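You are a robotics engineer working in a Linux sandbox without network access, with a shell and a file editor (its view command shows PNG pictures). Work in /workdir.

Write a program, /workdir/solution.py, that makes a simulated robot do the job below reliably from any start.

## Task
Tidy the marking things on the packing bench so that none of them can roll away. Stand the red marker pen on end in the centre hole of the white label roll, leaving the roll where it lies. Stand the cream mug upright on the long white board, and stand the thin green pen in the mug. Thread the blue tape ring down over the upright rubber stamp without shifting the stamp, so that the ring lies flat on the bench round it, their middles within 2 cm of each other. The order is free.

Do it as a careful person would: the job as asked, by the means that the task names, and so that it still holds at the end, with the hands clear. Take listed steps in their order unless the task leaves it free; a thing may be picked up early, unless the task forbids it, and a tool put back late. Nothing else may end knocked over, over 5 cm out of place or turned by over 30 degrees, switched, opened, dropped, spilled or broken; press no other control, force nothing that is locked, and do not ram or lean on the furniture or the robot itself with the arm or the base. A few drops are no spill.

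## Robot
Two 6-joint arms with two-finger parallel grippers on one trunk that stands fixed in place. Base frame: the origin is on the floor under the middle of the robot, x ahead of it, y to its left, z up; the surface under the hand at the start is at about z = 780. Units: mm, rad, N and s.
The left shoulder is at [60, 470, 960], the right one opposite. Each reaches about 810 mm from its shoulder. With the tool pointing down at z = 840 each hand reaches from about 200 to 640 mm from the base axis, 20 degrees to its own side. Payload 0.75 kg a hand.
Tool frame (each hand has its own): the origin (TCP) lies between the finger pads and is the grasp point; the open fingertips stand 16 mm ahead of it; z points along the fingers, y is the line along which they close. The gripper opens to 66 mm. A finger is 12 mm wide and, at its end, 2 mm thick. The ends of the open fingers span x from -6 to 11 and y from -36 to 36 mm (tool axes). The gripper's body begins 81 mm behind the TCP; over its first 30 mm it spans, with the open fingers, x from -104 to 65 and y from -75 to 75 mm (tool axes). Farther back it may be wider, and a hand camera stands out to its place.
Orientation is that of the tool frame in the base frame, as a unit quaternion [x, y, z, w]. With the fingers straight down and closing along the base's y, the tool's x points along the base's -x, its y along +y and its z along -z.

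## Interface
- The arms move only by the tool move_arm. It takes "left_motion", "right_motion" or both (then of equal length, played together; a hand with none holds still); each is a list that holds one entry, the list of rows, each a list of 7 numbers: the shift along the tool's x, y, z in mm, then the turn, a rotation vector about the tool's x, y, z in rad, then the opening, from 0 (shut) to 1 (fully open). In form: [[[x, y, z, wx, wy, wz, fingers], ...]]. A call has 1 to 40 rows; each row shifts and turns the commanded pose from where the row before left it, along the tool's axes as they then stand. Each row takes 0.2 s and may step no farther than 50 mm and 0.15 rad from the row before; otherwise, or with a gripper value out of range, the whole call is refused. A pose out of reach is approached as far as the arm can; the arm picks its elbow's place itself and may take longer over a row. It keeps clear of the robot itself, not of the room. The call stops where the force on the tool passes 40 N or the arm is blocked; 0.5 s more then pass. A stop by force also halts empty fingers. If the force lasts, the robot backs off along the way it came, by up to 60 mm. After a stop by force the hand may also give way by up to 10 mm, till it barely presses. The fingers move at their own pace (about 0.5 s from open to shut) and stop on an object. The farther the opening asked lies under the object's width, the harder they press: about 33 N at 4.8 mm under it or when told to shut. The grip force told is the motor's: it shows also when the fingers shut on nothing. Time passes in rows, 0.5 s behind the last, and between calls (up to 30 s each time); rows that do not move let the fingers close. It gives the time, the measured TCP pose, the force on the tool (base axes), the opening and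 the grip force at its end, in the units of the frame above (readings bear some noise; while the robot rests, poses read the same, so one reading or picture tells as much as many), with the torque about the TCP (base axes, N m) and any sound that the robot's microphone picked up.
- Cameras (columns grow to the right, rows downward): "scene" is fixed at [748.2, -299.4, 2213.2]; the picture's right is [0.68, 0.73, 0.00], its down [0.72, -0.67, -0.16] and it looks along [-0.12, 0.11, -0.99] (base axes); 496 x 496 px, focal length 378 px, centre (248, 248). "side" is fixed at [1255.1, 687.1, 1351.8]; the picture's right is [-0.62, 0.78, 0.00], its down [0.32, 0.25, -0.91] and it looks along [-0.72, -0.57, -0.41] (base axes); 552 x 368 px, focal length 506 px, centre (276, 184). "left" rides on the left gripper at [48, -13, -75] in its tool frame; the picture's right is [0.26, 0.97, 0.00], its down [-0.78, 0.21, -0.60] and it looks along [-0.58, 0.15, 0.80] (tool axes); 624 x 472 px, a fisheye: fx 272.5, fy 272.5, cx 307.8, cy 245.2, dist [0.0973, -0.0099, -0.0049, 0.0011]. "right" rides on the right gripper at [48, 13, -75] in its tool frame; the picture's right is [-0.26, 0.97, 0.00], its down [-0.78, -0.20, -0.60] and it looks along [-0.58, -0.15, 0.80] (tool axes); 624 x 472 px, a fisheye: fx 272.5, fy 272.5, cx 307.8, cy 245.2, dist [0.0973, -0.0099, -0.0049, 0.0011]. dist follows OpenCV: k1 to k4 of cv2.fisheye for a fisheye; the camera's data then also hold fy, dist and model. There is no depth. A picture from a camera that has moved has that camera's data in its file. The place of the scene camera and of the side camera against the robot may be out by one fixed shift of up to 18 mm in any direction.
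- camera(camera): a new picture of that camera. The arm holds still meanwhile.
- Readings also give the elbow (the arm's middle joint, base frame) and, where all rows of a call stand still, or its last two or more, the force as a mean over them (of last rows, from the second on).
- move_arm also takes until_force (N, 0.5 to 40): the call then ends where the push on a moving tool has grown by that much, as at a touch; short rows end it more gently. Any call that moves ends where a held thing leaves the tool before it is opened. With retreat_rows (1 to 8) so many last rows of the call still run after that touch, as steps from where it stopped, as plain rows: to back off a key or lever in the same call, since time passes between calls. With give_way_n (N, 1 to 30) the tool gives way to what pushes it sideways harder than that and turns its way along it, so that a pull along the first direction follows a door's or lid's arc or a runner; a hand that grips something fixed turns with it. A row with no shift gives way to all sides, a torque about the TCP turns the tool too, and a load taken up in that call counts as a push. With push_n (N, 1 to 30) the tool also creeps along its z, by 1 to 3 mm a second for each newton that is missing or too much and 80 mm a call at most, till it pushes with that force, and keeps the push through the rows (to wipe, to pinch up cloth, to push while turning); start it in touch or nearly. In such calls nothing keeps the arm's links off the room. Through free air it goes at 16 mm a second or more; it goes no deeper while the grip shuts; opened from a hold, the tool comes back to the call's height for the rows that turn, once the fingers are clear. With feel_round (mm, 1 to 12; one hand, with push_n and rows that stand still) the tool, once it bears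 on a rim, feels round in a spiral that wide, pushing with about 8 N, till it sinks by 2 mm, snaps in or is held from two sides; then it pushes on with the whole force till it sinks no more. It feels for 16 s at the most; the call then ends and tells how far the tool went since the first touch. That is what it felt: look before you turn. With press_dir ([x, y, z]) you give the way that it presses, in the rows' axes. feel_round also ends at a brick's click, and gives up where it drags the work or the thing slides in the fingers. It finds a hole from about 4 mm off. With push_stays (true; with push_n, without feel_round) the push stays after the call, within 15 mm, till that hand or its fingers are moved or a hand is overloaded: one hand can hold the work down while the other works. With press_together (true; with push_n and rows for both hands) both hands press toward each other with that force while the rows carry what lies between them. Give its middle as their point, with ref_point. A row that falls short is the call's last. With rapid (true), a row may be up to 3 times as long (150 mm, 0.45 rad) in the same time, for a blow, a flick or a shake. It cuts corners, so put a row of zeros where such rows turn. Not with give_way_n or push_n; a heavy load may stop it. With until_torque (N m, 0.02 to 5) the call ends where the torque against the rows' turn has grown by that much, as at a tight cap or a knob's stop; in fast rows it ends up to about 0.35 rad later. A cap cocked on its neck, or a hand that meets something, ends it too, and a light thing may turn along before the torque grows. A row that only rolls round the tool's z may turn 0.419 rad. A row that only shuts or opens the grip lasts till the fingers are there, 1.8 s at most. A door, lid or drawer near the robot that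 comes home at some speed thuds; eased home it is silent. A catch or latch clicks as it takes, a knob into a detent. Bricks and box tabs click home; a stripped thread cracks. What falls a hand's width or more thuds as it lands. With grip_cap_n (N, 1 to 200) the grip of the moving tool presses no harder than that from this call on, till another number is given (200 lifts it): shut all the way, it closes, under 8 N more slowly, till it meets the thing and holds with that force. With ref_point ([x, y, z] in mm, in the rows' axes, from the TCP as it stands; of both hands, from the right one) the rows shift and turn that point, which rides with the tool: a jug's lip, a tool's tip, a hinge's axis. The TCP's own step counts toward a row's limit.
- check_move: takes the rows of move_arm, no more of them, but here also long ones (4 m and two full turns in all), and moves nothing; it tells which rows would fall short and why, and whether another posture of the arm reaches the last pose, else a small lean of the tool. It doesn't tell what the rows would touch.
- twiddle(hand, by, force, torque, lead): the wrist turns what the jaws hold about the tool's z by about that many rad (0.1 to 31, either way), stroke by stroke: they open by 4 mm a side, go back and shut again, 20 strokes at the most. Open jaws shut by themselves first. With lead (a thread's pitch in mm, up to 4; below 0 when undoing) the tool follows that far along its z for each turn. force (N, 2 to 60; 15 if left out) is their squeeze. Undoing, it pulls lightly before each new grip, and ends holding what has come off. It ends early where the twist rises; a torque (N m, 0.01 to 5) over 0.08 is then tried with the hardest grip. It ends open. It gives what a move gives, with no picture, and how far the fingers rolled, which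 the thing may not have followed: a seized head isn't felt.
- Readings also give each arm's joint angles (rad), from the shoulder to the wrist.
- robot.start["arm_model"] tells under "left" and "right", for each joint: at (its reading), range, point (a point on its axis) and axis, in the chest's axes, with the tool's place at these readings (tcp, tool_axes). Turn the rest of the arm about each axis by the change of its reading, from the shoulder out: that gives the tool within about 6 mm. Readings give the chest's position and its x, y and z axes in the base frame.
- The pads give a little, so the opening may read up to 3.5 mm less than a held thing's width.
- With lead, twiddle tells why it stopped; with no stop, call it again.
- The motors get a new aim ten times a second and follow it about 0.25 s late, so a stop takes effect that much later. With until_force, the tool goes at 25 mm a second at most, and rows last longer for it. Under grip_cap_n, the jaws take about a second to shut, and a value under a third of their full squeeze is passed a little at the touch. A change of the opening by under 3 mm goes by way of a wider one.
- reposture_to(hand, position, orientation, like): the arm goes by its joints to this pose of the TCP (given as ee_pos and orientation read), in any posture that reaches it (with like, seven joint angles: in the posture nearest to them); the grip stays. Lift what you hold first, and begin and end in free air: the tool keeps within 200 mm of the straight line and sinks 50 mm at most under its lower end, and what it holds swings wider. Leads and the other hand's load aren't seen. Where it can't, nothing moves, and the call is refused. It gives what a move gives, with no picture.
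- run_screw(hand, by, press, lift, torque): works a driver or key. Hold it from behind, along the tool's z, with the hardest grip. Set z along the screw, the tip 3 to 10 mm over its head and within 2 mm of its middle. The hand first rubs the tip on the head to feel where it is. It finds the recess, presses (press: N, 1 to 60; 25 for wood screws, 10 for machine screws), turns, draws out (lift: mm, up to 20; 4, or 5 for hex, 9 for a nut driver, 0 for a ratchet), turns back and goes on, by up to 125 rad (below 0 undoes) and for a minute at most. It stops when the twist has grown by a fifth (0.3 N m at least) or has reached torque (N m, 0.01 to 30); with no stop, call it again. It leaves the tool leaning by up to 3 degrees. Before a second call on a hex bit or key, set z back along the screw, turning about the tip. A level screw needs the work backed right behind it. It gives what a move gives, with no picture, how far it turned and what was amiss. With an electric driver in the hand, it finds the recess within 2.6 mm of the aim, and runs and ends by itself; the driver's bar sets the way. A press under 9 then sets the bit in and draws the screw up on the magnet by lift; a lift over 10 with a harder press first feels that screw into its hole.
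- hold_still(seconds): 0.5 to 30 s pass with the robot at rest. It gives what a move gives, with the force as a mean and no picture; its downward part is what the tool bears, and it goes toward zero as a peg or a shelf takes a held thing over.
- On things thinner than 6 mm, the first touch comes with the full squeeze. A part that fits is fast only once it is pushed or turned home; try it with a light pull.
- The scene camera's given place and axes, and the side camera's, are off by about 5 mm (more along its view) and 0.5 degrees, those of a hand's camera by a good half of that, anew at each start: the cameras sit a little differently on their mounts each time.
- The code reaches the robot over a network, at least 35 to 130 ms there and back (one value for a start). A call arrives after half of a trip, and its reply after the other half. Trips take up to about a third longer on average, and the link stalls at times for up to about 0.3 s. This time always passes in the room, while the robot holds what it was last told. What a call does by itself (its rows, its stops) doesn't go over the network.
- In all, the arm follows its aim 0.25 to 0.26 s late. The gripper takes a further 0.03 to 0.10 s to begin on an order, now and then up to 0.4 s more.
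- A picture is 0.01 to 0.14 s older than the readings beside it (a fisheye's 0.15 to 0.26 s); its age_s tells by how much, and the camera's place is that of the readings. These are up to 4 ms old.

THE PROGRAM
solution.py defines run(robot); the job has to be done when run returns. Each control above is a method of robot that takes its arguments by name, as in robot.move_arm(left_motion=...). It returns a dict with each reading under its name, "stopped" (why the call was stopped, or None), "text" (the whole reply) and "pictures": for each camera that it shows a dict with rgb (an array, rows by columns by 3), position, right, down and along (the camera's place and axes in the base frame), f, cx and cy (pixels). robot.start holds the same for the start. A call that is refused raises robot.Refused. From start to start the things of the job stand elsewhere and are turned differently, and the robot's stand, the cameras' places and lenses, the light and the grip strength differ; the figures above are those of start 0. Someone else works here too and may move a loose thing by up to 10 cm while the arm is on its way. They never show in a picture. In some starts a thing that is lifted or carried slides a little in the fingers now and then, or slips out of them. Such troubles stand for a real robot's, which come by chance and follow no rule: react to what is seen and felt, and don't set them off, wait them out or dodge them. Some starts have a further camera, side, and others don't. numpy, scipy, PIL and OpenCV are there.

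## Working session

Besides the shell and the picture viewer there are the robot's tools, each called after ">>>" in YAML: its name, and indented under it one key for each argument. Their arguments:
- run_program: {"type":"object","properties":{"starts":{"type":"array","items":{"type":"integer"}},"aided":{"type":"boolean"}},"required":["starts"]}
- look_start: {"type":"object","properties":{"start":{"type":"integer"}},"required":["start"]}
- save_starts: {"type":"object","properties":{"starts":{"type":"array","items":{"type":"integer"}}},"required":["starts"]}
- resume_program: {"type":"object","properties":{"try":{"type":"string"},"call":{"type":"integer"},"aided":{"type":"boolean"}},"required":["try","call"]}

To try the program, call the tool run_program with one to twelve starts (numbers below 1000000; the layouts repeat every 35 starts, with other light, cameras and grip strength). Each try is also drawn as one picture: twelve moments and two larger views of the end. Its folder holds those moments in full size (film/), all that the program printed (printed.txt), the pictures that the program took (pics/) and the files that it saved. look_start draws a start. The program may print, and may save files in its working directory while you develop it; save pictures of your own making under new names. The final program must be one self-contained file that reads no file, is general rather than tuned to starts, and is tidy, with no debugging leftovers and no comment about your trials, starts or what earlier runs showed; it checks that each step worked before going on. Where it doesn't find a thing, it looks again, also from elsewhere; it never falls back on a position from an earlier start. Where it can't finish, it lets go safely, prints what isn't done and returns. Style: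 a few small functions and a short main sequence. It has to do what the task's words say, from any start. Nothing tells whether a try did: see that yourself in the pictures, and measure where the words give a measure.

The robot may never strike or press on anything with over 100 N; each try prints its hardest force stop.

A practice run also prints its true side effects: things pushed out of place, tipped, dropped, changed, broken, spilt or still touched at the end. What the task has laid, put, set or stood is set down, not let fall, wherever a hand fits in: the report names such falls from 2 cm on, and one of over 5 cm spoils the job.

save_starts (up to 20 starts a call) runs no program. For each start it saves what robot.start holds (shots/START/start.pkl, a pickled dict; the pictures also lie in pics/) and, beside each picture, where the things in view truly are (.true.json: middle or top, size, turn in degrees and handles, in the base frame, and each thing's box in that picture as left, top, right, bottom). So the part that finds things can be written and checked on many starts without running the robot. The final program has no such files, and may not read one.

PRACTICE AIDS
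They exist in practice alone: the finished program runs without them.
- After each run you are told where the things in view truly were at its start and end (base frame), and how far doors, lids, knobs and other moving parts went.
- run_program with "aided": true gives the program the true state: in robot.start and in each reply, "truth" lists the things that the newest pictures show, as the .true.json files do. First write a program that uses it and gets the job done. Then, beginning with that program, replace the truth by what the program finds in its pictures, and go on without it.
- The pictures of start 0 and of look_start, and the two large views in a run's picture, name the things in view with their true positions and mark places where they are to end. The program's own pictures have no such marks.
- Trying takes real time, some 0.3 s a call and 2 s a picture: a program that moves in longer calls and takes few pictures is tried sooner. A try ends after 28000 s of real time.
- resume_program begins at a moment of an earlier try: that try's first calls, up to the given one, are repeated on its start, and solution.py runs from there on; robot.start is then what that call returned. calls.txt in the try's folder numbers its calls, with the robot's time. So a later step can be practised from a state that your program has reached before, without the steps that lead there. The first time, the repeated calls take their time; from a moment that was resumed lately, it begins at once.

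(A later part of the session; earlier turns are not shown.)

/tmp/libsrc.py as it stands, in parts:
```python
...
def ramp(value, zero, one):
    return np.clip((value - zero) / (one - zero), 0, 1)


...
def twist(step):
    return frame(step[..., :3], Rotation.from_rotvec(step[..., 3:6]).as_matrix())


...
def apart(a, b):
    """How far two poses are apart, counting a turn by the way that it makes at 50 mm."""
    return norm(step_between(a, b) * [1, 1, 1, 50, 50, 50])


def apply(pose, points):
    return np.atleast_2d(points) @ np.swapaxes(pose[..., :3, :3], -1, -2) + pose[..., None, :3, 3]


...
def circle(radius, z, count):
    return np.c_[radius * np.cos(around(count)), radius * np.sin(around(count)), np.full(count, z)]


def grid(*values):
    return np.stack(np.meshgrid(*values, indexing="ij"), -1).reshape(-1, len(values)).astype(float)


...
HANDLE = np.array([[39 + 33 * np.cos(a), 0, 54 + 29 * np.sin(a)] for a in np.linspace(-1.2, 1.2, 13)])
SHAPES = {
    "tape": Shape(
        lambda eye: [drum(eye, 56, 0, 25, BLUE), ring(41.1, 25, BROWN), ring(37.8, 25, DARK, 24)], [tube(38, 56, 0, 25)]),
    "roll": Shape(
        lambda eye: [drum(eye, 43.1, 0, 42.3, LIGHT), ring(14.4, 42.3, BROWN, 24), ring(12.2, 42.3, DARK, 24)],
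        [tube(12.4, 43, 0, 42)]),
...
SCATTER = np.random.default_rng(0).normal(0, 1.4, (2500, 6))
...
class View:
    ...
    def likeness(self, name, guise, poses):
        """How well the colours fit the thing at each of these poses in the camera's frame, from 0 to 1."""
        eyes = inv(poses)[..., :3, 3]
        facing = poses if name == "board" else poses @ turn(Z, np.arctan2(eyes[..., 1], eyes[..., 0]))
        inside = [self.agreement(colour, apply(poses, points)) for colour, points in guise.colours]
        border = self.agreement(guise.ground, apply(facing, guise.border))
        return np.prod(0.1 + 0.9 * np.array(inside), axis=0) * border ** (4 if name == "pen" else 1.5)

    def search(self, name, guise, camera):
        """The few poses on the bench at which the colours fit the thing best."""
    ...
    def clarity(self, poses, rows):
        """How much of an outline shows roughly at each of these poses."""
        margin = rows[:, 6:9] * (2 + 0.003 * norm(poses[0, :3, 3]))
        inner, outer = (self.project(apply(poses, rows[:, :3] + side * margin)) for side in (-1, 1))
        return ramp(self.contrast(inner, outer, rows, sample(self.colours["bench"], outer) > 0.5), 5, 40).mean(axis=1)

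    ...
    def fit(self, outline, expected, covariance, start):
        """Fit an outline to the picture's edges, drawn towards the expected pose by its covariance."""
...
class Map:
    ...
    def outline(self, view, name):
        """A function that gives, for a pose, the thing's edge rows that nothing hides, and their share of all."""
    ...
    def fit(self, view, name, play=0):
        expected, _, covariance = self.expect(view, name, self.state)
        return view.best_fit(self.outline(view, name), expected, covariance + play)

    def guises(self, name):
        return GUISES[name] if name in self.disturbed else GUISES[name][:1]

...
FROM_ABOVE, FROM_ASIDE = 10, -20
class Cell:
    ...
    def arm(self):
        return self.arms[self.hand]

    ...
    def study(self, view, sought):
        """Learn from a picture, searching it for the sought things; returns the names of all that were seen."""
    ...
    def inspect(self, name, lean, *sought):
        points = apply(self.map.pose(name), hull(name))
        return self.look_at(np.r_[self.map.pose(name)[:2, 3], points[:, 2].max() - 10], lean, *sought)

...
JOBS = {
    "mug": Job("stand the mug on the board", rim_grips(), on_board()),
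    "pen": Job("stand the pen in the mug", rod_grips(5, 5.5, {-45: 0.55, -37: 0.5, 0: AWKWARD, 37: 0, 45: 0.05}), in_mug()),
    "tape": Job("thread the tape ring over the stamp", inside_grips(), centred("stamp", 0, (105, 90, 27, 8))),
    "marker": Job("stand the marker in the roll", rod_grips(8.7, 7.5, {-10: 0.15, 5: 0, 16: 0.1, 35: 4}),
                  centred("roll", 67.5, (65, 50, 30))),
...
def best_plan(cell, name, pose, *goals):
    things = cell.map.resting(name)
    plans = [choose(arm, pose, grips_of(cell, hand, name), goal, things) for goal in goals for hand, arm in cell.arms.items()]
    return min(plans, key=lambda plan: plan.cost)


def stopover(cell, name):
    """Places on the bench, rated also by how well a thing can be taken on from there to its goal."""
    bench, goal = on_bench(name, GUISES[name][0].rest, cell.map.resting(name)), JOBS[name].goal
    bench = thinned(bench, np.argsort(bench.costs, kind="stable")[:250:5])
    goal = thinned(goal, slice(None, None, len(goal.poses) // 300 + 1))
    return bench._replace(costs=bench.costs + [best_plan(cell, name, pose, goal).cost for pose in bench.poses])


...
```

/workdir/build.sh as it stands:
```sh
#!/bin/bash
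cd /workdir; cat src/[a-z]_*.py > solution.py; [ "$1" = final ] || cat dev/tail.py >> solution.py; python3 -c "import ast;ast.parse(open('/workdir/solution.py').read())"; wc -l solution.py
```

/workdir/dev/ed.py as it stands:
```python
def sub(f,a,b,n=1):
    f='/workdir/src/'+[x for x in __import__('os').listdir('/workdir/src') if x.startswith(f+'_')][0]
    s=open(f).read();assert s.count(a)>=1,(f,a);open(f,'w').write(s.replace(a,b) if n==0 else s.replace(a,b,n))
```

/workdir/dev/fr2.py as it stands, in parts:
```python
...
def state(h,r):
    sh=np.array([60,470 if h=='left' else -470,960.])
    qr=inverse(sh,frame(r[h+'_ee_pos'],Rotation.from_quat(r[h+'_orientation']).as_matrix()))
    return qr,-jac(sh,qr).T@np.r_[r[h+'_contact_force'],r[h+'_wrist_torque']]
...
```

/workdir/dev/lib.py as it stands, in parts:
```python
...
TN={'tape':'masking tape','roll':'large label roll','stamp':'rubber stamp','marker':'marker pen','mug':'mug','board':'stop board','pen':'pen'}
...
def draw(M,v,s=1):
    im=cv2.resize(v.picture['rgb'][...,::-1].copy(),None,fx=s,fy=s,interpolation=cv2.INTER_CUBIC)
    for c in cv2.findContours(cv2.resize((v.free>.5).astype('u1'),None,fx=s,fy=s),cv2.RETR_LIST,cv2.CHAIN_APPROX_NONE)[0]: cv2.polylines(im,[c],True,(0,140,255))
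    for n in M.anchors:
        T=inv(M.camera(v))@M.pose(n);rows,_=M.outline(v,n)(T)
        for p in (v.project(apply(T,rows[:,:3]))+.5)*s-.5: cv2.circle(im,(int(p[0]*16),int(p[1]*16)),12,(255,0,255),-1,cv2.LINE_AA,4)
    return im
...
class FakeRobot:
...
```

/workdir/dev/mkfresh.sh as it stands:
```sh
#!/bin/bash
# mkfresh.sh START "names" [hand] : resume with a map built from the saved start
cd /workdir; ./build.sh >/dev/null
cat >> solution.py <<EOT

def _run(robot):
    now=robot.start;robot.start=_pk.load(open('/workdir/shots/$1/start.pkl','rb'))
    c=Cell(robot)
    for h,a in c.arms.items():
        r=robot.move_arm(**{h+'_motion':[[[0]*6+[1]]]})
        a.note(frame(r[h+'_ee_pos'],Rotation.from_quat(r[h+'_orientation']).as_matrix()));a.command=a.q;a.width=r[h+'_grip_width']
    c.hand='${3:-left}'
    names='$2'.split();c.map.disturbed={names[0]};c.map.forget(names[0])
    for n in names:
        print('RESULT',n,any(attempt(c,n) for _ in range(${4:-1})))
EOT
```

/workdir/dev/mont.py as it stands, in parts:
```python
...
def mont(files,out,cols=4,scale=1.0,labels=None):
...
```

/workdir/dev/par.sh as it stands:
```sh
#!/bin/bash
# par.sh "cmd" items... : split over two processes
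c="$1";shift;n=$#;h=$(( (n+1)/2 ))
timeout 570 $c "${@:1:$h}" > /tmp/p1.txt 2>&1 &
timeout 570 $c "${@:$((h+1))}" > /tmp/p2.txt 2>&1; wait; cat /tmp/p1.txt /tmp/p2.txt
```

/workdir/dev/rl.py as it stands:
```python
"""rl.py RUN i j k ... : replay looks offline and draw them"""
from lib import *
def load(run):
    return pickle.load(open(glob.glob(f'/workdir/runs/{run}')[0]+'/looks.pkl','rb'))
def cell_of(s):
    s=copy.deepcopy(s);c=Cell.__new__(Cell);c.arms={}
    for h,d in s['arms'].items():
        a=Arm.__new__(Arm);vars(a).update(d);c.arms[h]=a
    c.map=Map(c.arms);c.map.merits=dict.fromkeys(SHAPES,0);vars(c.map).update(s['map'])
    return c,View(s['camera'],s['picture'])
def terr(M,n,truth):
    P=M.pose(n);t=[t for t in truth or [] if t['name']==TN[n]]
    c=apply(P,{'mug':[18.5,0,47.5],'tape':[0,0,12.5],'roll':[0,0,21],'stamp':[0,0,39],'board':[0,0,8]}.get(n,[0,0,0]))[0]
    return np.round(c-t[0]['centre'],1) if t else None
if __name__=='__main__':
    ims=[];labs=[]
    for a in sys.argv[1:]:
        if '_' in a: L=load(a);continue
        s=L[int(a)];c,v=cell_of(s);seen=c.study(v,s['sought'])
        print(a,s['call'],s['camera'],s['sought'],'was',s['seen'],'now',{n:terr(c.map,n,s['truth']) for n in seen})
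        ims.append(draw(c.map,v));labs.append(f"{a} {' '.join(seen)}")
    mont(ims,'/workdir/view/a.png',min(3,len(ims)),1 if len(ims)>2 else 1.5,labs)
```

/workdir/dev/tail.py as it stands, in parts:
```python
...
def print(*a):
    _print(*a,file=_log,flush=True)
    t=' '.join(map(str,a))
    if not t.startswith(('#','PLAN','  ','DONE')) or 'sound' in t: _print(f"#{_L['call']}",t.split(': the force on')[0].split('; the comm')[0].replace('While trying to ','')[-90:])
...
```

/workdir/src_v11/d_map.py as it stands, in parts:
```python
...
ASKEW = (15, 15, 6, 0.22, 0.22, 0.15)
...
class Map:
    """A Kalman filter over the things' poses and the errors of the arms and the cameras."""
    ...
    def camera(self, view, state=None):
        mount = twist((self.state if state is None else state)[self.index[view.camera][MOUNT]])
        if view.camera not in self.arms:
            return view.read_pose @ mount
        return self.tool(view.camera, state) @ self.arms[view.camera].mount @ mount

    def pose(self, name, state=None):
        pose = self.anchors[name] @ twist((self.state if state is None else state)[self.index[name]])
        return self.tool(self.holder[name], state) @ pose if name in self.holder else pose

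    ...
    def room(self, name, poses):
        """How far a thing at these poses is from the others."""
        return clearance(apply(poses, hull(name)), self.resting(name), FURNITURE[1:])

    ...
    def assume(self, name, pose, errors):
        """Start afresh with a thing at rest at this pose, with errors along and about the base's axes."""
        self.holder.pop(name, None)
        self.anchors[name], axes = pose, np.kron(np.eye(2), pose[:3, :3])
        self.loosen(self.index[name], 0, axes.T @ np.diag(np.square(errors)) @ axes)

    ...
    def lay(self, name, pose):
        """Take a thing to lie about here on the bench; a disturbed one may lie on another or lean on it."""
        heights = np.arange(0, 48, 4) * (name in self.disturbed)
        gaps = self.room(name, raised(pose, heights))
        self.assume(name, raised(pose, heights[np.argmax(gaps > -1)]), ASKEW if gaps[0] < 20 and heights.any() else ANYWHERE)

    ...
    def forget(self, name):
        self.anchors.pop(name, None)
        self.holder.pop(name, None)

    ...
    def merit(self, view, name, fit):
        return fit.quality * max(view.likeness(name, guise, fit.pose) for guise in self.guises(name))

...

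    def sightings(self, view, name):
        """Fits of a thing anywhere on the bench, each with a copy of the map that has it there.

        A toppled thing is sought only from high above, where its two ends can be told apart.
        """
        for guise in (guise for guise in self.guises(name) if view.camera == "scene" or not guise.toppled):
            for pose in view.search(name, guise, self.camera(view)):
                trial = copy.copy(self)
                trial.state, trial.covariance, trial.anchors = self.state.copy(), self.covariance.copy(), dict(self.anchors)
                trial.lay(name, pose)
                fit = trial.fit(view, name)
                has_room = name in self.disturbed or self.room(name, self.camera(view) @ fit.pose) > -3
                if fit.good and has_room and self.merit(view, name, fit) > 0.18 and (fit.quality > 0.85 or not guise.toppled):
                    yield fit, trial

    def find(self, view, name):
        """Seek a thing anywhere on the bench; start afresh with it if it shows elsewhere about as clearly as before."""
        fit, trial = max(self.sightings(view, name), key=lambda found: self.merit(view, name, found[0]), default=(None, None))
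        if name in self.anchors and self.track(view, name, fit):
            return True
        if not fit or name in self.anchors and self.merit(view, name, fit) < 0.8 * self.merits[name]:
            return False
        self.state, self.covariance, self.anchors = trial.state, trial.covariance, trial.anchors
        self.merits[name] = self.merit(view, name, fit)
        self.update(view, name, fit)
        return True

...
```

View /workdir/view/a.png

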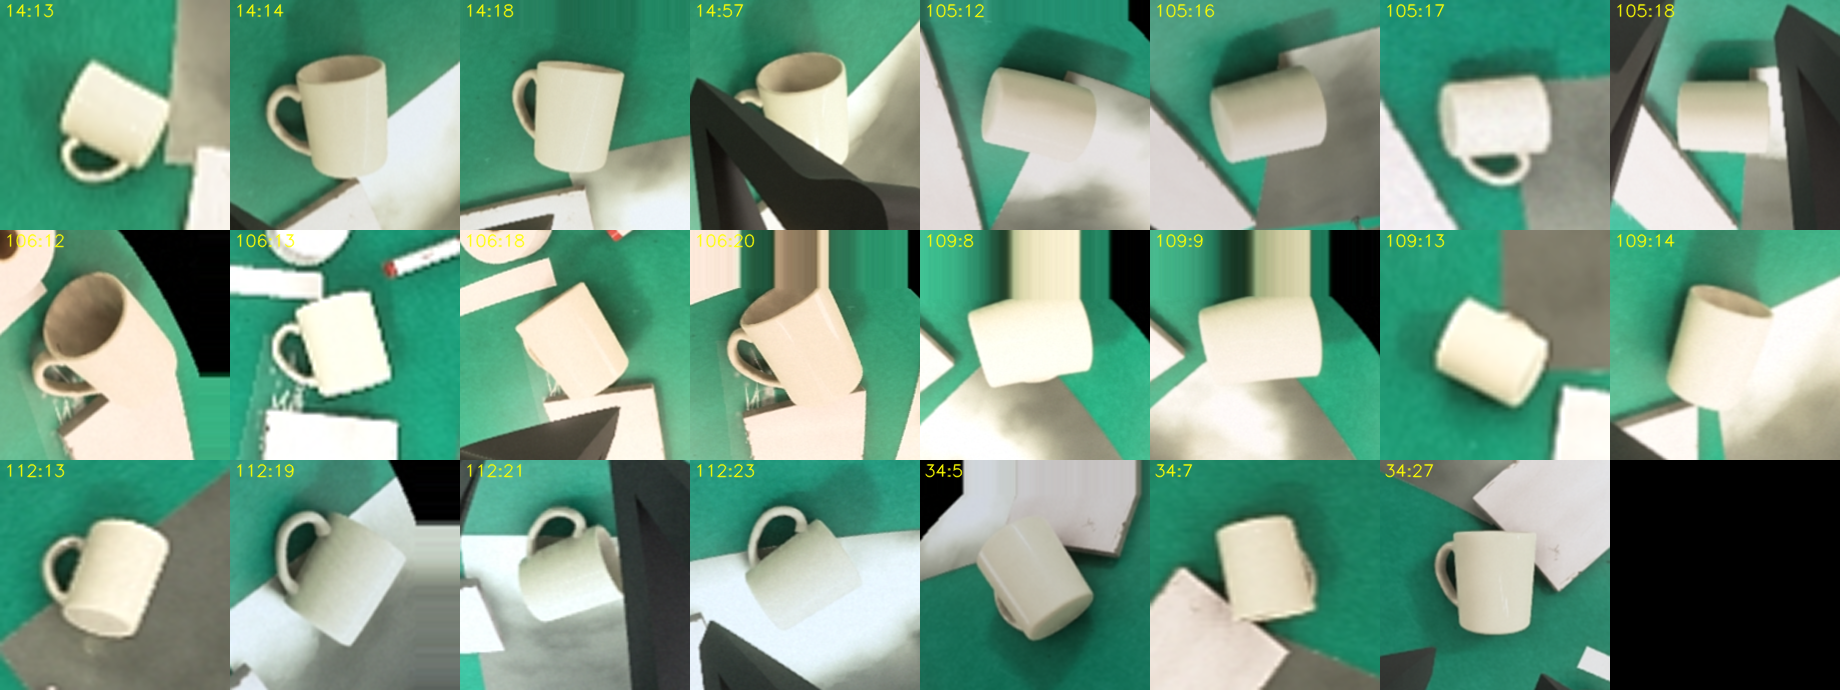

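```bash
cd /workdir/dev; cat > /tmp/e.py <<'EOF'
from ed import sub
sub('b','''[("cream", np.r_[[47 * Z], circle(34, 6, 8), circle(34, 90, 8), HANDLE[2:11]])],
                    np.r_[grid([0], [-50, 50], [10, 35, 60, 85]), grid([0], [-28, 28], [-22, 117])], 36, 80, toppled=True)''',
'''[("bright", np.r_[[47 * Z], circle(30, 10, 8), circle(30, 80, 8)]), ("thing", HANDLE[2:11])],
                    np.r_[grid([0], [-50, 50], [10, 35, 60, 85]), grid([0], [-28, 28], [-22, 117])], 36, 80, "dim")''')
sub('b','''"rest colours border turns berth ground toppled", defaults=["bench", False])''','''"rest colours border turns berth ground", defaults=["bench"])''')
sub('c','''    maps = dict(bench=bench,''','''    bright = plain * ramp(r / light, 0.85, 1.15)
    maps = dict(bench=bench,''')
sub('c','''blue=blue, red=red, wood=warm * (1 - red),''','''blue=blue, red=red, wood=warm * (1 - red), bright=bright, dim=1 - bright,''')
sub('d','''        """Fits of a thing anywhere on the bench, each with a copy of the map that has it there.

        A toppled thing is sought only from high above, where its two ends can be told apart.
        """
        for guise in (guise for guise in self.guises(name) if view.camera == "scene" or not guise.toppled):''',
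'''        """Fits of a thing anywhere on the bench, each with a copy of the map that has it there."""
        for guise in self.guises(name):''')
sub('d',''' > 0.18 and (fit.quality > 0.85 or not guise.toppled):''',''' > 0.18:''')
EOF
PYTHONPATH=.:$PYTHONPATH python3 /tmp/e.py; ./par.sh "python3 t_top.py" 14 105 34 106 109 112
```

```text
13_14:11 s 1538@65 8s OK (TRUE d3 a1 t90 q0.98 m0.85)
13_14:14 l 388@56 5s near (d1 a178 t90 q0.91 m0.55) (TRUE d2 a1 t90 q0.76 m0.49) (d684 a158 t90 q0.81 m0.45) (d685 a160 t90 q0.83 m0.42)
13_14:15 s 1537@64 6s OK (TRUE d2 a1 t90 q0.98 m0.85)
13_14:18 l 313@78 6s OK (TRUE d1 a0 t89 q0.89 m0.56)
13_14:19 s 1537@64 6s OK (TRUE d2 a1 t90 q0.97 m0.85)
13_14:24 r 704@27 6s near (d2 a179 t90 q0.91 m0.54) (TRUE d2 a2 t90 q0.90 m0.51) (d2 a177 t90 q0.77 m0.44) (d3 a178 t90 q0.81 m0.34)
13_14:30 r 559@34 6s OK (TRUE d2 a1 t90 q0.85 m0.37)
13_14:46 r 717@20 6s near (d17 a89 t0 q0.58 m0.17) (d3 a177 t90 q0.85 m0.59) (TRUE d4 a7 t89 q0.74 m0.46) (TRUE d7 a10 t90 q0.62 m0.37) (d5 a173 t91 q0.77 m0.26) (TRUE d5 a3 t90 q0.87 m0.55) (d363 a67 t87 q0.69 m0.45)
13_14:56 r 645@19 7s near (d9 a152 t90 q0.68 m0.55) (TRUE d3 a3 t90 q0.85 m0.55) (d585 a119 t90 q0.62 m0.36) (d10 a26 t90 q0.62 m0.46) (d5 a174 t90 q0.65 m0.46) (d587 a66 t90 q0.71 m0.36)
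13_14:57 l 331@47 6s FALSE (d293 a112 t93 q0.78 m0.50) (d643 a98 t90 q0.86 m0.38) (d291 a76 t94 q0.67 m0.40) (d648 a93 t90 q0.75 m0.30)
13_14:71 l 367@60 6s FALSE (d581 a106 t90 q0.62 m0.53) (TRUE d1 a1 t90 q0.80 m0.40) (d588 a178 t90 q0.58 m0.16)
29_105:12 l 343@54 6s OK (TRUE d1 a2 t90 q0.89 m0.48)
29_105:15 s 1451@71 5s OK (TRUE d4 a2 t90 q0.97 m0.94)
29_105:16 l 483@36 7s OK (TRUE d1 a2 t89 q0.97 m0.80)
29_105:18 l 439@47 8s OK (TRUE d3 a2 t89 q0.96 m0.65)
29_105:19 s 1450@71 5s OK (TRUE d3 a2 t90 q0.97 m0.95)
29_105:20 l 470@42 5s OK (TRUE d4 a2 t87 q0.84 m0.40)
29_105:22 l 356@59 6s OK (TRUE d3 a2 t90 q0.79 m0.53)
29_105:23 s 1449@71 6s OK (TRUE d3 a2 t90 q0.97 m0.95)
29_105:24 l 327@61 7s OK (TRUE d1 a2 t90 q0.86 m0.52)
29_105:28 r 651@29 7s FALSE (d368 a59 t29 q0.59 m0.13) (d431 a90 t90 q0.68 m0.30) (d433 a92 t90 q0.67 m0.31) (d462 a23 t90 q0.61 m0.14)
29_105:34 r 545@32 7s FALSE (d494 a88 t0 q0.60 m0.17) (d479 a167 t90 q0.62 m0.39) (d481 a156 t90 q0.62 m0.38) (d479 a18 t90 q0.82 m0.49) (d479 a18 t90 q0.81 m0.48)
48_34:4 s 1380@71 6s FALSE (d237 a77 t8 q0.75 m0.68) (d266 a91 t13 q0.65 m0.14) (d12 a166 t88 q0.63 m0.32) (d622 a34 t90 q0.68 m0.12) (TRUE d12 a14 t92 q0.81 m0.43) (d553 a34 t90 q0.70 m0.36)
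48_34:5 l 415@55 6s OK (TRUE d7 a1 t80 q0.82 m0.43)
48_34:27 l 318@86 5s near (TRUE d17 a7 t84 q0.53 m0.29!) (TRUE d5 a1 t80 q0.81 m0.35) (d6 a179 t101 q0.86 m0.40)
48_34:29 s 1382@71 5s FALSE (d237 a77 t8 q0.74 m0.70) (TRUE d7 a14 t92 q0.90 m0.68) (d623 a34 t90 q0.68 m0.13) (TRUE d10 a15 t93 q0.79 m0.43) (d555 a34 t90 q0.70 m0.37)
29_106:11 s 1355@71 8s OK (TRUE d2 a1 t90 q0.97 m0.83)
29_106:12 l 446@43 7s none
29_106:15 s 1356@71 7s OK (TRUE d2 a1 t90 q0.97 m0.83)
29_106:18 l 336@64 6s OK (TRUE d1 a1 t90 q0.92 m0.87)
29_106:19 s 1356@71 5s OK (TRUE d2 a1 t90 q0.97 m0.83)
29_106:20 l 314@65 6s FALSE (d478 a64 t90 q0.76 m0.40) (d486 a120 t90 q0.60 m0.13) (d482 a63 t90 q0.78 m0.33) (d516 a136 t90 q0.65 m0.37) (d506 a74 t90 q0.70 m0.41)
29_106:24 r 651@29 6s FALSE (d455 a148 t90 q0.71 m0.41) (d115 a160 t89 q0.72 m0.33) (d133 a158 t88 q0.75 m0.37) (d28 a126 t105 q0.72 m0.28)
29_106:30 r 528@33 6s FALSE (d461 a106 t90 q0.71 m0.47)
29_106:44 l 347@65 6s near (d6 a179 t90 q0.82 m0.26)
29_106:49 l 385@56 7s FALSE (d484 a63 t90 q0.78 m0.48) (d5 a175 t96 q0.92 m0.38) (d473 a138 t90 q0.67 m0.28)
29_106:51 l 461@44 5s OK (TRUE d8 a1 t89 q0.91 m0.72)
29_109:8 l 323@60 7s OK (TRUE d10 a1 t90 q0.89 m0.55)
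29_109:9 l 302@53 6s FALSE (d529 a119 t90 q0.65 m0.45) (d573 a98 t90 q0.63 m0.31)
29_109:11 s 1566@56 7s FALSE (d354 a101 t17 q0.66 m0.40) (d540 a22 t90 q0.64 m0.34) (d646 a152 t90 q0.82 m0.43) (d539 a153 t90 q0.69 m0.34) (d646 a27 t90 q0.72 m0.41)
29_109:14 l 437@48 6s FALSE (d602 a109 t90 q0.74 m0.30) (d606 a108 t90 q0.69 m0.23) (d633 a152 t90 q0.61 m0.31) (d628 a117 t90 q0.58 m0.34) (TRUE d10 a1 t89 q0.71 m0.31)
29_109:15 s 1565@56 6s OK (TRUE d11 a1 t90 q0.99 m0.99)
29_109:18 l 321@69 7s near (d7 a179 t90 q0.90 m0.58) (TRUE d8 a0 t89 q0.85 m0.55) (d119 a66 t82 q0.80 m0.27)
29_109:19 s 1565@55 7s OK (TRUE d10 a1 t90 q0.99 m0.99)
29_109:24 r 772@24 6s OK (TRUE d5 a3 t90 q0.81 m0.08)
29_109:30 r 641@26 7s OK (TRUE d7 a2 t90 q0.98 m0.63)
29_112:11 s 1544@65 6s FALSE (d415 a96 t7 q0.72 m0.67) (d416 a96 t7 q0.66 m0.40) (d4 a178 t90 q0.68 m0.51) (d703 a124 t90 q0.69 m0.13) (TRUE d5 a1 t90 q0.81 m0.62) (d704 a54 t90 q0.61 m0.19)
29_112:19 l 513@38 6s FALSE (d180 a160 t94 q0.91 m0.64) (d180 a18 t86 q0.86 m0.55)
29_112:20 s 1545@65 7s OK (TRUE d5 a1 t90 q0.90 m0.86)
29_112:21 l 462@43 6s FALSE (d163 a167 t97 q0.84 m0.31)
29_112:23 l 365@55 6s none
29_112:24 s 1545@65 7s OK (TRUE d5 a1 t90 q0.90 m0.86)
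29_112:29 r 881@21 8s OK (TRUE d6 a6 t90 q0.93 m0.55)
29_112:35 r 749@23 8s FALSE (d16 a144 t90 q0.60 m0.36) (d461 a162 t92 q0.64 m0.46) (d461 a19 t88 q0.64 m0.45) (d451 a27 t93 q0.72 m0.52) (TRUE d8 a3 t90 q0.85 m0.45)
```

```bash
cd /workdir/dev; cp ../src_v11/d_map.py ../src/d_map.py; cat > /tmp/e.py <<'EOF'
from ed import sub
sub('b','''36, 80, "dim")''','''36, 80, "dim", True)''')
sub('b','''"rest colours border turns berth ground", defaults=["bench"])''','''"rest colours border turns berth ground toppled", defaults=["bench", False])''')
sub('d','''        self.last_pose = {hand: arm.pose for hand, arm in arms.items()}
''','''        self.last_pose = {hand: arm.pose for hand, arm in arms.items()}
        self.refuted = {name: [] for name in SHAPES}
''')
sub('d','''    def expect(self, view, name, state):''','''    def refute(self, name):
        """Forget a thing that a close look did not show, and note the place, where the fixed camera may err again."""
        self.refuted[name].append(self.pose(name)[:2, 3])
        self.forget(name)

    def expect(self, view, name, state):''')
sub('d','''        return fit.quality * max(view.likeness(name, guise, fit.pose) for guise in self.guises(name))''',
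'''        place = (self.camera(view) @ fit.pose)[:2, 3]
        doubts = sum(norm(place - other) < 25 for other in self.refuted[name] if view.camera == "scene")
        return fit.quality * 0.4 ** doubts * max(view.likeness(name, guise, fit.pose) for guise in self.guises(name))''')
sub('h','''        if name not in cell.inspect(name, FROM_ABOVE, name):
            cell.map.forget(name)''','''        if name not in cell.inspect(name, FROM_ABOVE, name):
            cell.map.refute(name)''')
EOF
PYTHONPATH=.:$PYTHONPATH python3 /tmp/e.py; cat > t_topplan.py <<'EOF'
from rl import *
S=pickle.load(open('/tmp/toppled2.pkl','rb'));done=set()
for s in S:
    k=s['id'].split('start')[1].split(':')[0]
    if k in done or s['camera']!='left': continue
    done.add(k);c,v=cell_of(s);c.map.forget('mug');c.study(v,[]);c.robot=FakeRobot(34)
    t=time.process_time();p=best_plan(c,'mug',s['true'],JOBS['mug'].goal);q=best_plan(c,'mug',s['true'],stopover(c,'mug'))
    print(k,s['true'][:3,3].round(),s['true'][:3,2],round(p.cost,1),p.hand,round(q.cost,1),q.hand,f'{time.process_time()-t:.0f}s')
EOF
python3 t_topplan.py
```

```text
14 [536. 324. 818.] [-0.92  0.39  0.02] 10.8 left 13.3 left 26s
105 [589. 183. 818.] [-0.    1.    0.03] 5.8 left 11.2 left 38s
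106 [583. 282. 818.] [-0.89 -0.45  0.02] 20.5 left 24.7 left 50s
108 [524. 295. 794.] [-0.45 -0.02  0.89] 0.6 left 2.6 left 37s
109 [580. 382. 818.] [-0.87  0.5   0.02] 8.3 left 11.4 left 38s
112 [647. 448. 820.] [-0.52  0.86  0.02] 6.2 left 11.0 left 51s
34 [503. 257. 816.] [0.85 0.48 0.19] 6.5 left 11.4 left 37s
```

```bash
cd /workdir; dev/mkfresh.sh 34 mug left 3
```

```text
(no output)
```

>>> resume_program:
  try: "045_start34"
  call: 18
  aided: true

```text
start 34: the program ran to its end; ended at 479 s after 81 calls; force stops 0; side effects: none; picture: runs/049_start34/film.png
truly, at the start (base frame, mm): marker pen middle [349.0, 164.0, 789.0], turned 102.0 degrees; large label roll middle [449.0, 80.0, 801.0], turned -102.0 degrees; mug middle [467.0, 286.0, 827.0], turned 91.0 degrees; stop board middle [770.0, 224.0, 789.0], turned -107.0 degrees; pen middle [296.0, 75.0, 785.0], turned -180.0 degrees; masking tape middle [321.0, -107.0, 792.0], turned -76.0 degrees; packing bench top top [600.0, -390.0, 780.0], turned -90.0 degrees; rubber stamp middle [515.0, -141.0, 819.0], turned -90.0 degrees; backing paper strip middle [535.0, 50.0, 780.0], its own corners [[507.0, 132.0, 780.0], [534.0, -36.0, 781.0], [563.0, -32.0, 781.0], [537.0, 136.0, 780.0]], 100% lying open
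truly, at the end (base frame, mm): marker pen middle [349.0, 164.0, 789.0], turned 102.0 degrees; large label roll middle [449.0, 80.0, 801.0], turned -102.0 degrees; mug middle [664.0, 262.0, 845.0], turned 53.0 degrees; stop board middle [770.0, 224.0, 789.0], turned -107.0 degrees; pen middle [296.0, 75.0, 785.0], turned -180.0 degrees; masking tape middle [321.0, -107.0, 792.0], turned -76.0 degrees; packing bench top top [600.0, -390.0, 780.0], turned -90.0 degrees; backing paper strip middle [535.0, 50.0, 780.0], its own corners [[507.0, 132.0, 780.0], [534.0, -36.0, 781.0], [563.0, -32.0, 781.0], [537.0, 136.0, 780.0]], 100% lying open; paper scrap middle [519.0, -768.0, 780.0], turned -90.0 degrees
truly, parts that move: bulb box flap turns from 0 (shut) to 150 (open) degrees: 0 at the start, 0 to 0 on the way, 0 at the end
#32 stand the mug on the board: the hand gets no hold of the mug
#81 RESULT mug True
picks  mug mug mug mug mug mug
```

```bash
cd /workdir; python3 dev/log.py 049_start34 3 99| sed 's/|board[^M]*//; s/board q[^M]*//; s/prepare\///g; s/ w=\(65\|35\).9//' | grep -v "insp/travel\|^PLAN.*None\|^PLAN none" | cut -c1-170
```

```text
#3 LOOK3 left ['mug'] f0.98 MISSED ['mug']
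#4 LOOK4 scene ['mug'] fNone mug q0.89 [-8.6 -7.3 -1.8] tilt 93/79
#6 LOOK5 left ['mug'] f0.98 mug q0.61 [-9.1 -6.1 -3.7] tilt 88/79
PLAN left board 8.57 lean 81 [0.03 1.14 0.92 -1.31 1.72 0.42] grip [-28. 23. 94.] -> [616. 243. 890.] -45 [-0.18 0.72 1.24 -0.87 0.95 1.52] 0.0s
#7 l pick/approach/travel p[614,357,926] F[-33,-4,3] 
#8 LOOK6 left [] f1.0 mug q0.59 [-4.7 -5.8 -5.] tilt 87/79
#9 l pick/approach/settle/move p[616,312,936] F[-4,0,-4]  miss [5.3 4.7 81.4]
#10 l pick/approach/settle/move p[616,307,922] F[-33,-1,4]  miss [5.5 -0.4 68.1]
#11 l pick/approach/settle/move p[615,307,929] F[-8,0,-6]  miss [4.4 -0.7 74.5]
#12 LOOK7 left [] f1.0 
#13 l pick/approach/move p[582,293,916] F[16,1,0]  miss [-1.2 0.1 -6.1]
#15 LOOK8 left ['mug'] f0.97 mug q0.59 [-5.3 -5.4 -4.6] tilt 87/79
PLAN left board 8.73 lean 80 [0.02 1.16 0.87 -1.3 1.73 0.4] grip [-28. 23. 94.] -> [618. 242. 890.] -45 [-0.18 0.73 1.22 -0.86 0.95 1.51] 0.0s
#16 l pick/approach/travel p[612,356,916] F[-21,-2,0] 
#17 LOOK9 left [] f0.98 
#18 l pick/approach/move p[580,293,910] F[30,1,-7]  miss [-0.2 0.9 -12.6]
#20 LOOK10 left ['mug'] f0.98 mug q0.62 [-5.2 -5.2 -4.4] tilt 87/79
PLAN left board 8.56 lean 80 [0.03 1.16 0.87 -1.3 1.73 0.41] grip [-28. 23. 94.] -> [618. 242. 890.] -45 [-0.18 0.73 1.22 -0.86 0.96 1.51] 0.0s
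#21 l pick/approach/travel p[614,356,923] F[-32,-4,3] 
#22 LOOK11 left [] f1.0 
#23 l pick/approach/move p[582,292,919] F[14,1,1]  miss [1.4 0.3 -3.7]
#25 LOOK12 left ['mug'] f0.92 mug q0.58 [-5. -5.2 -4.3] tilt 87/79
PLAN left board 8.46 lean 80 [0.03 1.16 0.87 -1.3 1.73 0.41] grip [-28. 23. 94.] -> [619. 242. 890.] -45 [-0.18 0.73 1.22 -0.86 0.96 1.51] 0.0s
#26 l pick/approach/travel p[613,357,922] F[-32,-4,4] 
#27 LOOK13 left [] f1.0 mug q0.58 [-4.4 -5. -4.7] tilt 86/79
#28 l pick/approach/settle/move p[618,310,931] F[38,2,-6]  miss [6.8 1.8 75.1]
#29 l pick/approach/settle/move p[616,308,923] F[14,1,2]  miss [4.6 -0.6 67.4]
#30 l pick/approach/settle/move p[614,308,930] F[-5,-1,-5]  miss [3.6 -0.2 74.7]
#31 LOOK14 left [] f1.0 
#32 l pick/approach/move p[583,293,919] F[12,1,2]  miss [0.6 0.3 -3.6]
While trying to stand the mug on the board: the hand gets no hold of the mug
DONE? mug False
#33 LOOK15 left ['mug'] f1.0 MISSED ['mug']
#34 LOOK16 scene ['mug'] fNone mug q0.75 [-64.6 -219.4 52.9] tilt 8/79
#36 LOOK17 left ['mug'] f0.95 MISSED ['mug']
#37 LOOK18 left ['mug'] f0.95 MISSED ['mug']
#38 LOOK19 scene ['mug'] fNone mug q0.73 [-64.9 -219.3 52.7] tilt 8/79
#40 LOOK20 left ['mug'] f0.95 MISSED ['mug']
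#41 LOOK21 left ['mug'] f0.95 MISSED ['mug']
#42 LOOK22 scene ['mug'] fNone mug q0.85 [-5.9 -7. 3.8] tilt 92/79
#44 LOOK23 left ['mug'] f0.97 MISSED ['mug']
#45 LOOK24 left ['mug'] f0.97 MISSED ['mug']
#46 LOOK25 scene ['mug'] fNone MISSED ['mug']
#47 l locate/look_at/travel p[303,18,1052] F[-11,23,-12] 
#48 LOOK26 left ['mug'] f0.67 MISSED ['mug']
#49 LOOK27 scene ['mug'] fNone mug q0.85 [-5.9 -6.7 3.8] tilt 92/79
PLAN left board 12.02 lean 66 [-0.01 1.08 0.86 -1.1 1.6 -0.02] grip [-34. 12. 95.] -> [637. 235. 891.] -50 [-0.18 0.76 1.22 -0.98 0.87 1.53] 0.0s
#50 l pick/approach/travel p[620,345,891] F[-9,-2,3] 
#51 LOOK28 left [] f0.98 
#52 l pick/approach/move p[593,285,913] F[16,1,1]  miss [0.6 1.4 -7.7]
#54 LOOK29 left ['mug'] f0.98 mug q0.77 [-6.1 -3.2 -2.] tilt 87/79
PLAN left board 8.68 lean 79 [0.02 1.17 0.82 -1.27 1.75 0.36] grip [-28. 23. 94.] -> [619. 243. 890.] -45 [-0.18 0.73 1.22 -0.86 0.96 1.51] 0.0s
#55 l pick/approach/travel p[606,352,918] F[-33,-4,3] 
#56 LOOK30 left [] f0.98 mug q0.7 [-3.1 -2.5 -3.2] tilt 85/79
#57 l pick/approach/settle/move p[612,306,922] F[-3,0,-2]  miss [-0.9 1.7 64.5]
#58 l pick/approach/settle/move p[611,305,912] F[-4,1,4]  miss [-1.2 0.3 54.7]
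#59 l pick/approach/settle/move p[611,304,911] F[35,2,-7]  miss [-0.9 -0.2 53.7]
#60 LOOK31 left [] f1.0 mug q0.66 [-2.8 -2.1 -3.3] tilt 84/79
#61 l pick/approach/settle/move p[613,304,916] F[38,1,-6]  miss [-0.2 -1.2 58.]
#62 l pick/approach/settle/move p[613,305,916] F[-28,-2,2]  miss [0.1 -0.4 58.2]
#63 l pick/approach/settle/move p[613,306,912] F[8,-1,5]  miss [0.1 0.5 53.7]
#64 l pick/approach/move p[582,291,847] F[16,1,0] w=36.2  miss [-1.4 1.2 -8.9]
#65 LOOK32 left [] f0.63 mug q0.63 [-2.8 -1.7 -2.3] tilt 83/79
#66 l _run/pick/lift/grip p[583,286,859] F[1,-2,10] w=7.8 
#67 l pick/lift/rise/move p[582,286,884] F[12,1,-2] w=6.2  miss [-0.8 0.4 -2.9]
#68 LOOK33 left [] f0.63 mug* q0.78 [-2.1 -1. -0.7] tilt 82/83
#69 l pick/lift/rise/move p[580,286,908] F[-26,-1,0] w=6.2  miss [-2. -0.8 -3.5]
#70 LOOK34 left [] f0.65 mug* q0.81 [-1.6 -0.5 -0.7] tilt 81/83
#71 l pick/lift/rise/move p[581,287,938] F[-4,0,-11] w=6.2  miss [0.5 0. 2.5]
#72 LOOK35 left [] f0.63 mug* q0.81 [-1.1 -0.8 -0.5] tilt 81/82
PLAN left board 0.59 lean 75 [0. 1.03 0.79 -1.23 1.79 0.16] grip [-24. 29. 94.] -> [617. 249. 890.] -44 [-0.17 0.74 1.19 -0.85 1.01 1.5] 0.0s
#73 l place/lower/travel p[596,256,926] F[4,0,3] w=5.7 
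#74 LOOK36 left [] f0.65 MISSED ['mug']
#75 LOOK37 scene [] fNone MISSED ['mug']
#76 l place/lower/move p[617,246,894] F[-22,4,6] w=5.7  miss [0.9 -2.5 13.3]
#77 LOOK38 left [] f0.62 mug* q0.9 [-3. -1. 2.7] tilt 6/4 
#78 l _run/place/let_go/grip p[618,246,894] F[-4,0,0] w=27.5 
#79 l place/let_go/rise/move p[619,248,935] F[-4,0,-9] w=27.5  miss [0.9 2.6 -6.5]
#81 LOOK39 left [] f0.98 mug q0.87 [-2.2 -1.8 2.3] tilt 2/0
DONE? mug True
RESULT mug True
```

View /workdir/runs/049_start34/film.png

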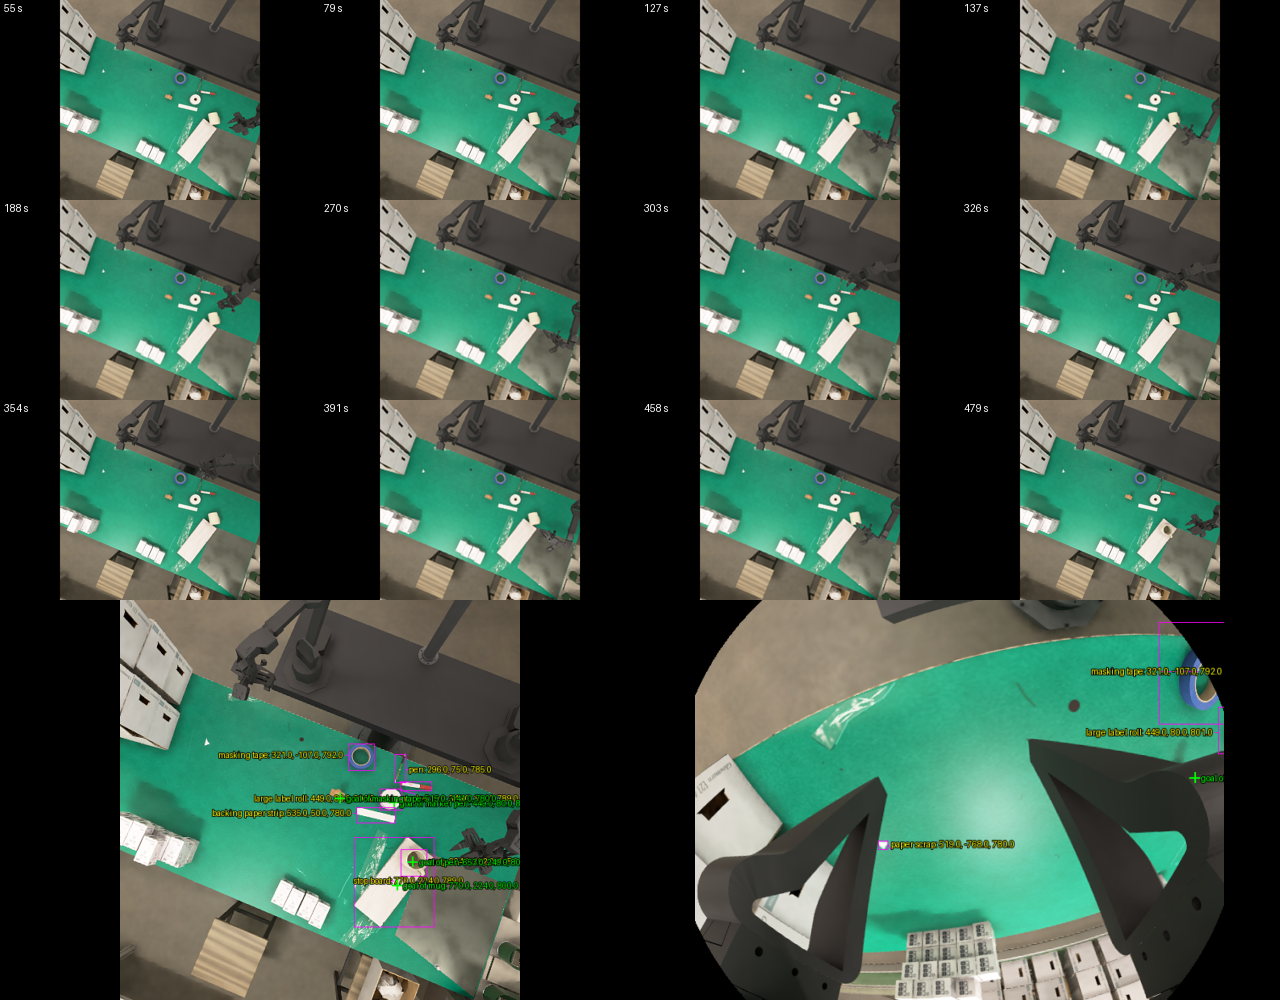

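```bash
cd /workdir/dev; cat > /tmp/e.py <<'EOF'
from ed import sub
s=open('/workdir/src/d_map.py').read()
a=s.index('    def sightings(self');b=s.index('    def find(self')
sub('d',s[a:b],'''    def fork(self):
        other = copy.copy(self)
        other.state, other.covariance, other.anchors = self.state.copy(), self.covariance.copy(), dict(self.anchors)
        return other

    def trials(self, view, name):
        """Copies of the map that have a thing wherever it may be, each with the quality that its fit has to reach.

        A toppled thing is sought only from high above, where its two ends can be told apart.
        """
        for guise in (guise for guise in self.guises(name) if view.camera == "scene" or not guise.toppled):
            for pose in view.search(name, guise, self.camera(view)):
                trial = self.fork()
                trial.lay(name, pose)
                yield trial, 0.84 * guise.toppled
        if name in self.disturbed and name in self.anchors and view.camera != "scene":
            trial = self.fork()
            trial.assume(name, self.pose(name), ASKEW)
            yield trial, 0

    def sightings(self, view, name):
        """Convincing fits of a thing, each with a copy of the map that has it there."""
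        for trial, least_quality in self.trials(view, name):
            fit = trial.fit(view, name)
            has_room = name in self.disturbed or self.room(name, self.camera(view) @ fit.pose) > -3
            if fit.good and fit.quality > least_quality and has_room and self.merit(view, name, fit) > 0.18:
                yield fit, trial

''')
EOF
PYTHONPATH=.:$PYTHONPATH python3 /tmp/e.py; cat > t_rep.py <<'EOF'
"""t_rep.py name RUN:looks : replay looks and list the fits"""
from rl import *
name=sys.argv[1];_f=Map.fit;log=[]
def f(s,view,n,*a):
    r=_f(s,view,n,*a)
    if n==name:
        P=s.camera(view)@r.pose;log.append(f"({apply(P,[0,0,47*(n=='mug')])[0].round().astype(int).tolist()} t{np.degrees(np.arccos(P[2,2])):.0f} q{r.quality:.2f} s{r.surprise:.1f} m{s.merit(view,n,r):.2f}{'' if r.good else '!'})".replace(', ',','))
    return r
Map.fit=f;ims=[];labs=[]
for a in sys.argv[2:]:
    r,i=a.split(':');L=load(r)
    for j in i.split(','):
        s=L[int(j)];c,v=cell_of(s);log.clear();seen=c.study(v,s['sought']);T=[t for t in s['truth'] or [] if t['name']==TN[name]]
        print(r,j,s['camera'],s['sought'],(terr(c.map,name,s['truth']),round(np.degrees(np.arccos(c.map.pose(name)[2,2]))),T and T[0].get('tilt')) if name in seen else 'MISSED',*log[-2:])
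        ims.append(draw(c.map,v));labs.append(f'{r}:{j}')
mont(ims[:8],'/workdir/view/a.png',min(4,len(ims)),.75,labs)
EOF
python3 t_rep.py mug 049_start34:5,8,23,24,29 033_start106:1 035_start105:5
```

```text
049_start34 5 left ['mug'] (array([-9.1, -6.1, -3.7]), 88, 79) ([537,274,815] t96 q0.67 s1.4 m0.28) ([536,275,823] t87 q0.61 s3.2 m0.30)
049_start34 8 left ['mug'] MISSED ([541,277,826] t77 q0.91 s1.1 m0.50) ([539,276,823] t86 q0.59 s1.8 m0.25)
049_start34 23 left ['mug'] (array([-2.9, -1.4,  0.3]), 78, 79) ([540,278,825] t78 q0.92 s3.0 m0.52) ([539,277,828] t82 q0.75 s5.8 m0.43)
049_start34 24 left ['mug'] MISSED ([529,269,816] t10 q0.43 s2.7 m0.12!) ([482,-83,826] t9 q0.39 s0.9 m0.12!)
049_start34 29 left ['mug'] (array([-6.1, -3.2, -2. ]), 87, 79) ([538,278,826] t86 q0.74 s1.7 m0.40) ([538,278,825] t86 q0.77 s4.7 m0.41)
033_start106 1 left ['mug'] (array([-1.2, -0.5, -0.4]), 90, 89) ([416,206,828] t0 q0.27 s1.5 m0.10!) ([541,262,821] t90 q0.92 s2.2 m0.11)
035_start105 5 left ['mug'] (array([ 0.1, -1.7, -0.5]), 90, 88) ([589,222,827] t0 q0.30 s0.5 m0.14!) ([589,228,820] t89 q0.92 s2.7 m0.39)
```

```bash
cd /workdir/dev; cat > /tmp/e2.py <<'EOF'
from rl import *
L=load('049_start34')
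for j in (5,6,8,10,12,23,29,30):
    s=L[j];c,v=cell_of(s);P=c.map.pose('mug');c.map.forget('mug');c.study(v,[]);M=c.map;M.assume('mug',P,ASKEW)
    e,_,cov=M.expect(v,'mug',M.state);o=M.outline(v,'mug')
    d=lambda f:f"t{np.degrees(np.arccos((M.camera(v)@f.pose)[2,2])):.0f}/{f.quality:.2f}"
    st=e@twist(SCATTER@np.linalg.cholesky(cov).T);pr=v.clarity(st,o(e)[0])
    fits=[v.fit(o,e,cov,x) for x in [e,*st[np.argsort(-pr)[:8]]]]
    b=max(fits[:4],key=lambda f:f.quality);r=v.fit(o,e,cov,b.pose);r2=v.fit(o,e,cov,r.pose)
    print(j,*map(d,fits),'| again',d(r),d(r2))
EOF
PYTHONPATH=.:$PYTHONPATH python3 /tmp/e2.py
```

```text
5 t95/0.58 t88/0.63 t91/0.64 t96/0.67 t102/0.65 t89/0.55 t104/0.60 t77/0.91 t96/0.55 | again t95/0.66 t95/0.66
6 t79/0.73 t77/0.79 t77/0.71 t77/0.80 t80/0.73 t83/0.48 t77/0.81 t77/0.76 t82/0.57 | again t77/0.79 t77/0.80
8 t82/0.65 t77/0.91 t85/0.61 t74/0.89 t78/0.91 t77/0.91 t77/0.90 t91/0.59 t77/0.89 | again t77/0.90 t77/0.90
10 t79/0.87 t75/0.91 t77/0.87 t77/0.91 t82/0.78 t75/0.84 t82/0.81 t77/0.91 t92/0.65 | again t77/0.91 t77/0.91
12 t81/0.79 t75/0.89 t77/0.89 t84/0.62 t77/0.89 t77/0.90 t77/0.89 t77/0.89 t91/0.62 | again t77/0.89 t77/0.89
23 t88/0.62 t78/0.92 t82/0.79 t98/0.62 t97/0.53 t98/0.57 t101/0.55 t107/0.54 t96/0.59 | again t77/0.92 t77/0.92
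29 t87/0.75 t111/0.56 t106/0.64 t85/0.77 t105/0.61 t107/0.64 t97/0.67 t109/0.61 t95/0.50 | again t78/0.96 t78/0.95
30 t77/0.79 t77/0.76 t80/0.73 t78/0.76 t77/0.79 t77/0.80 t77/0.83 t78/0.63 t74/0.59 | again t77/0.83 t77/0.84
```

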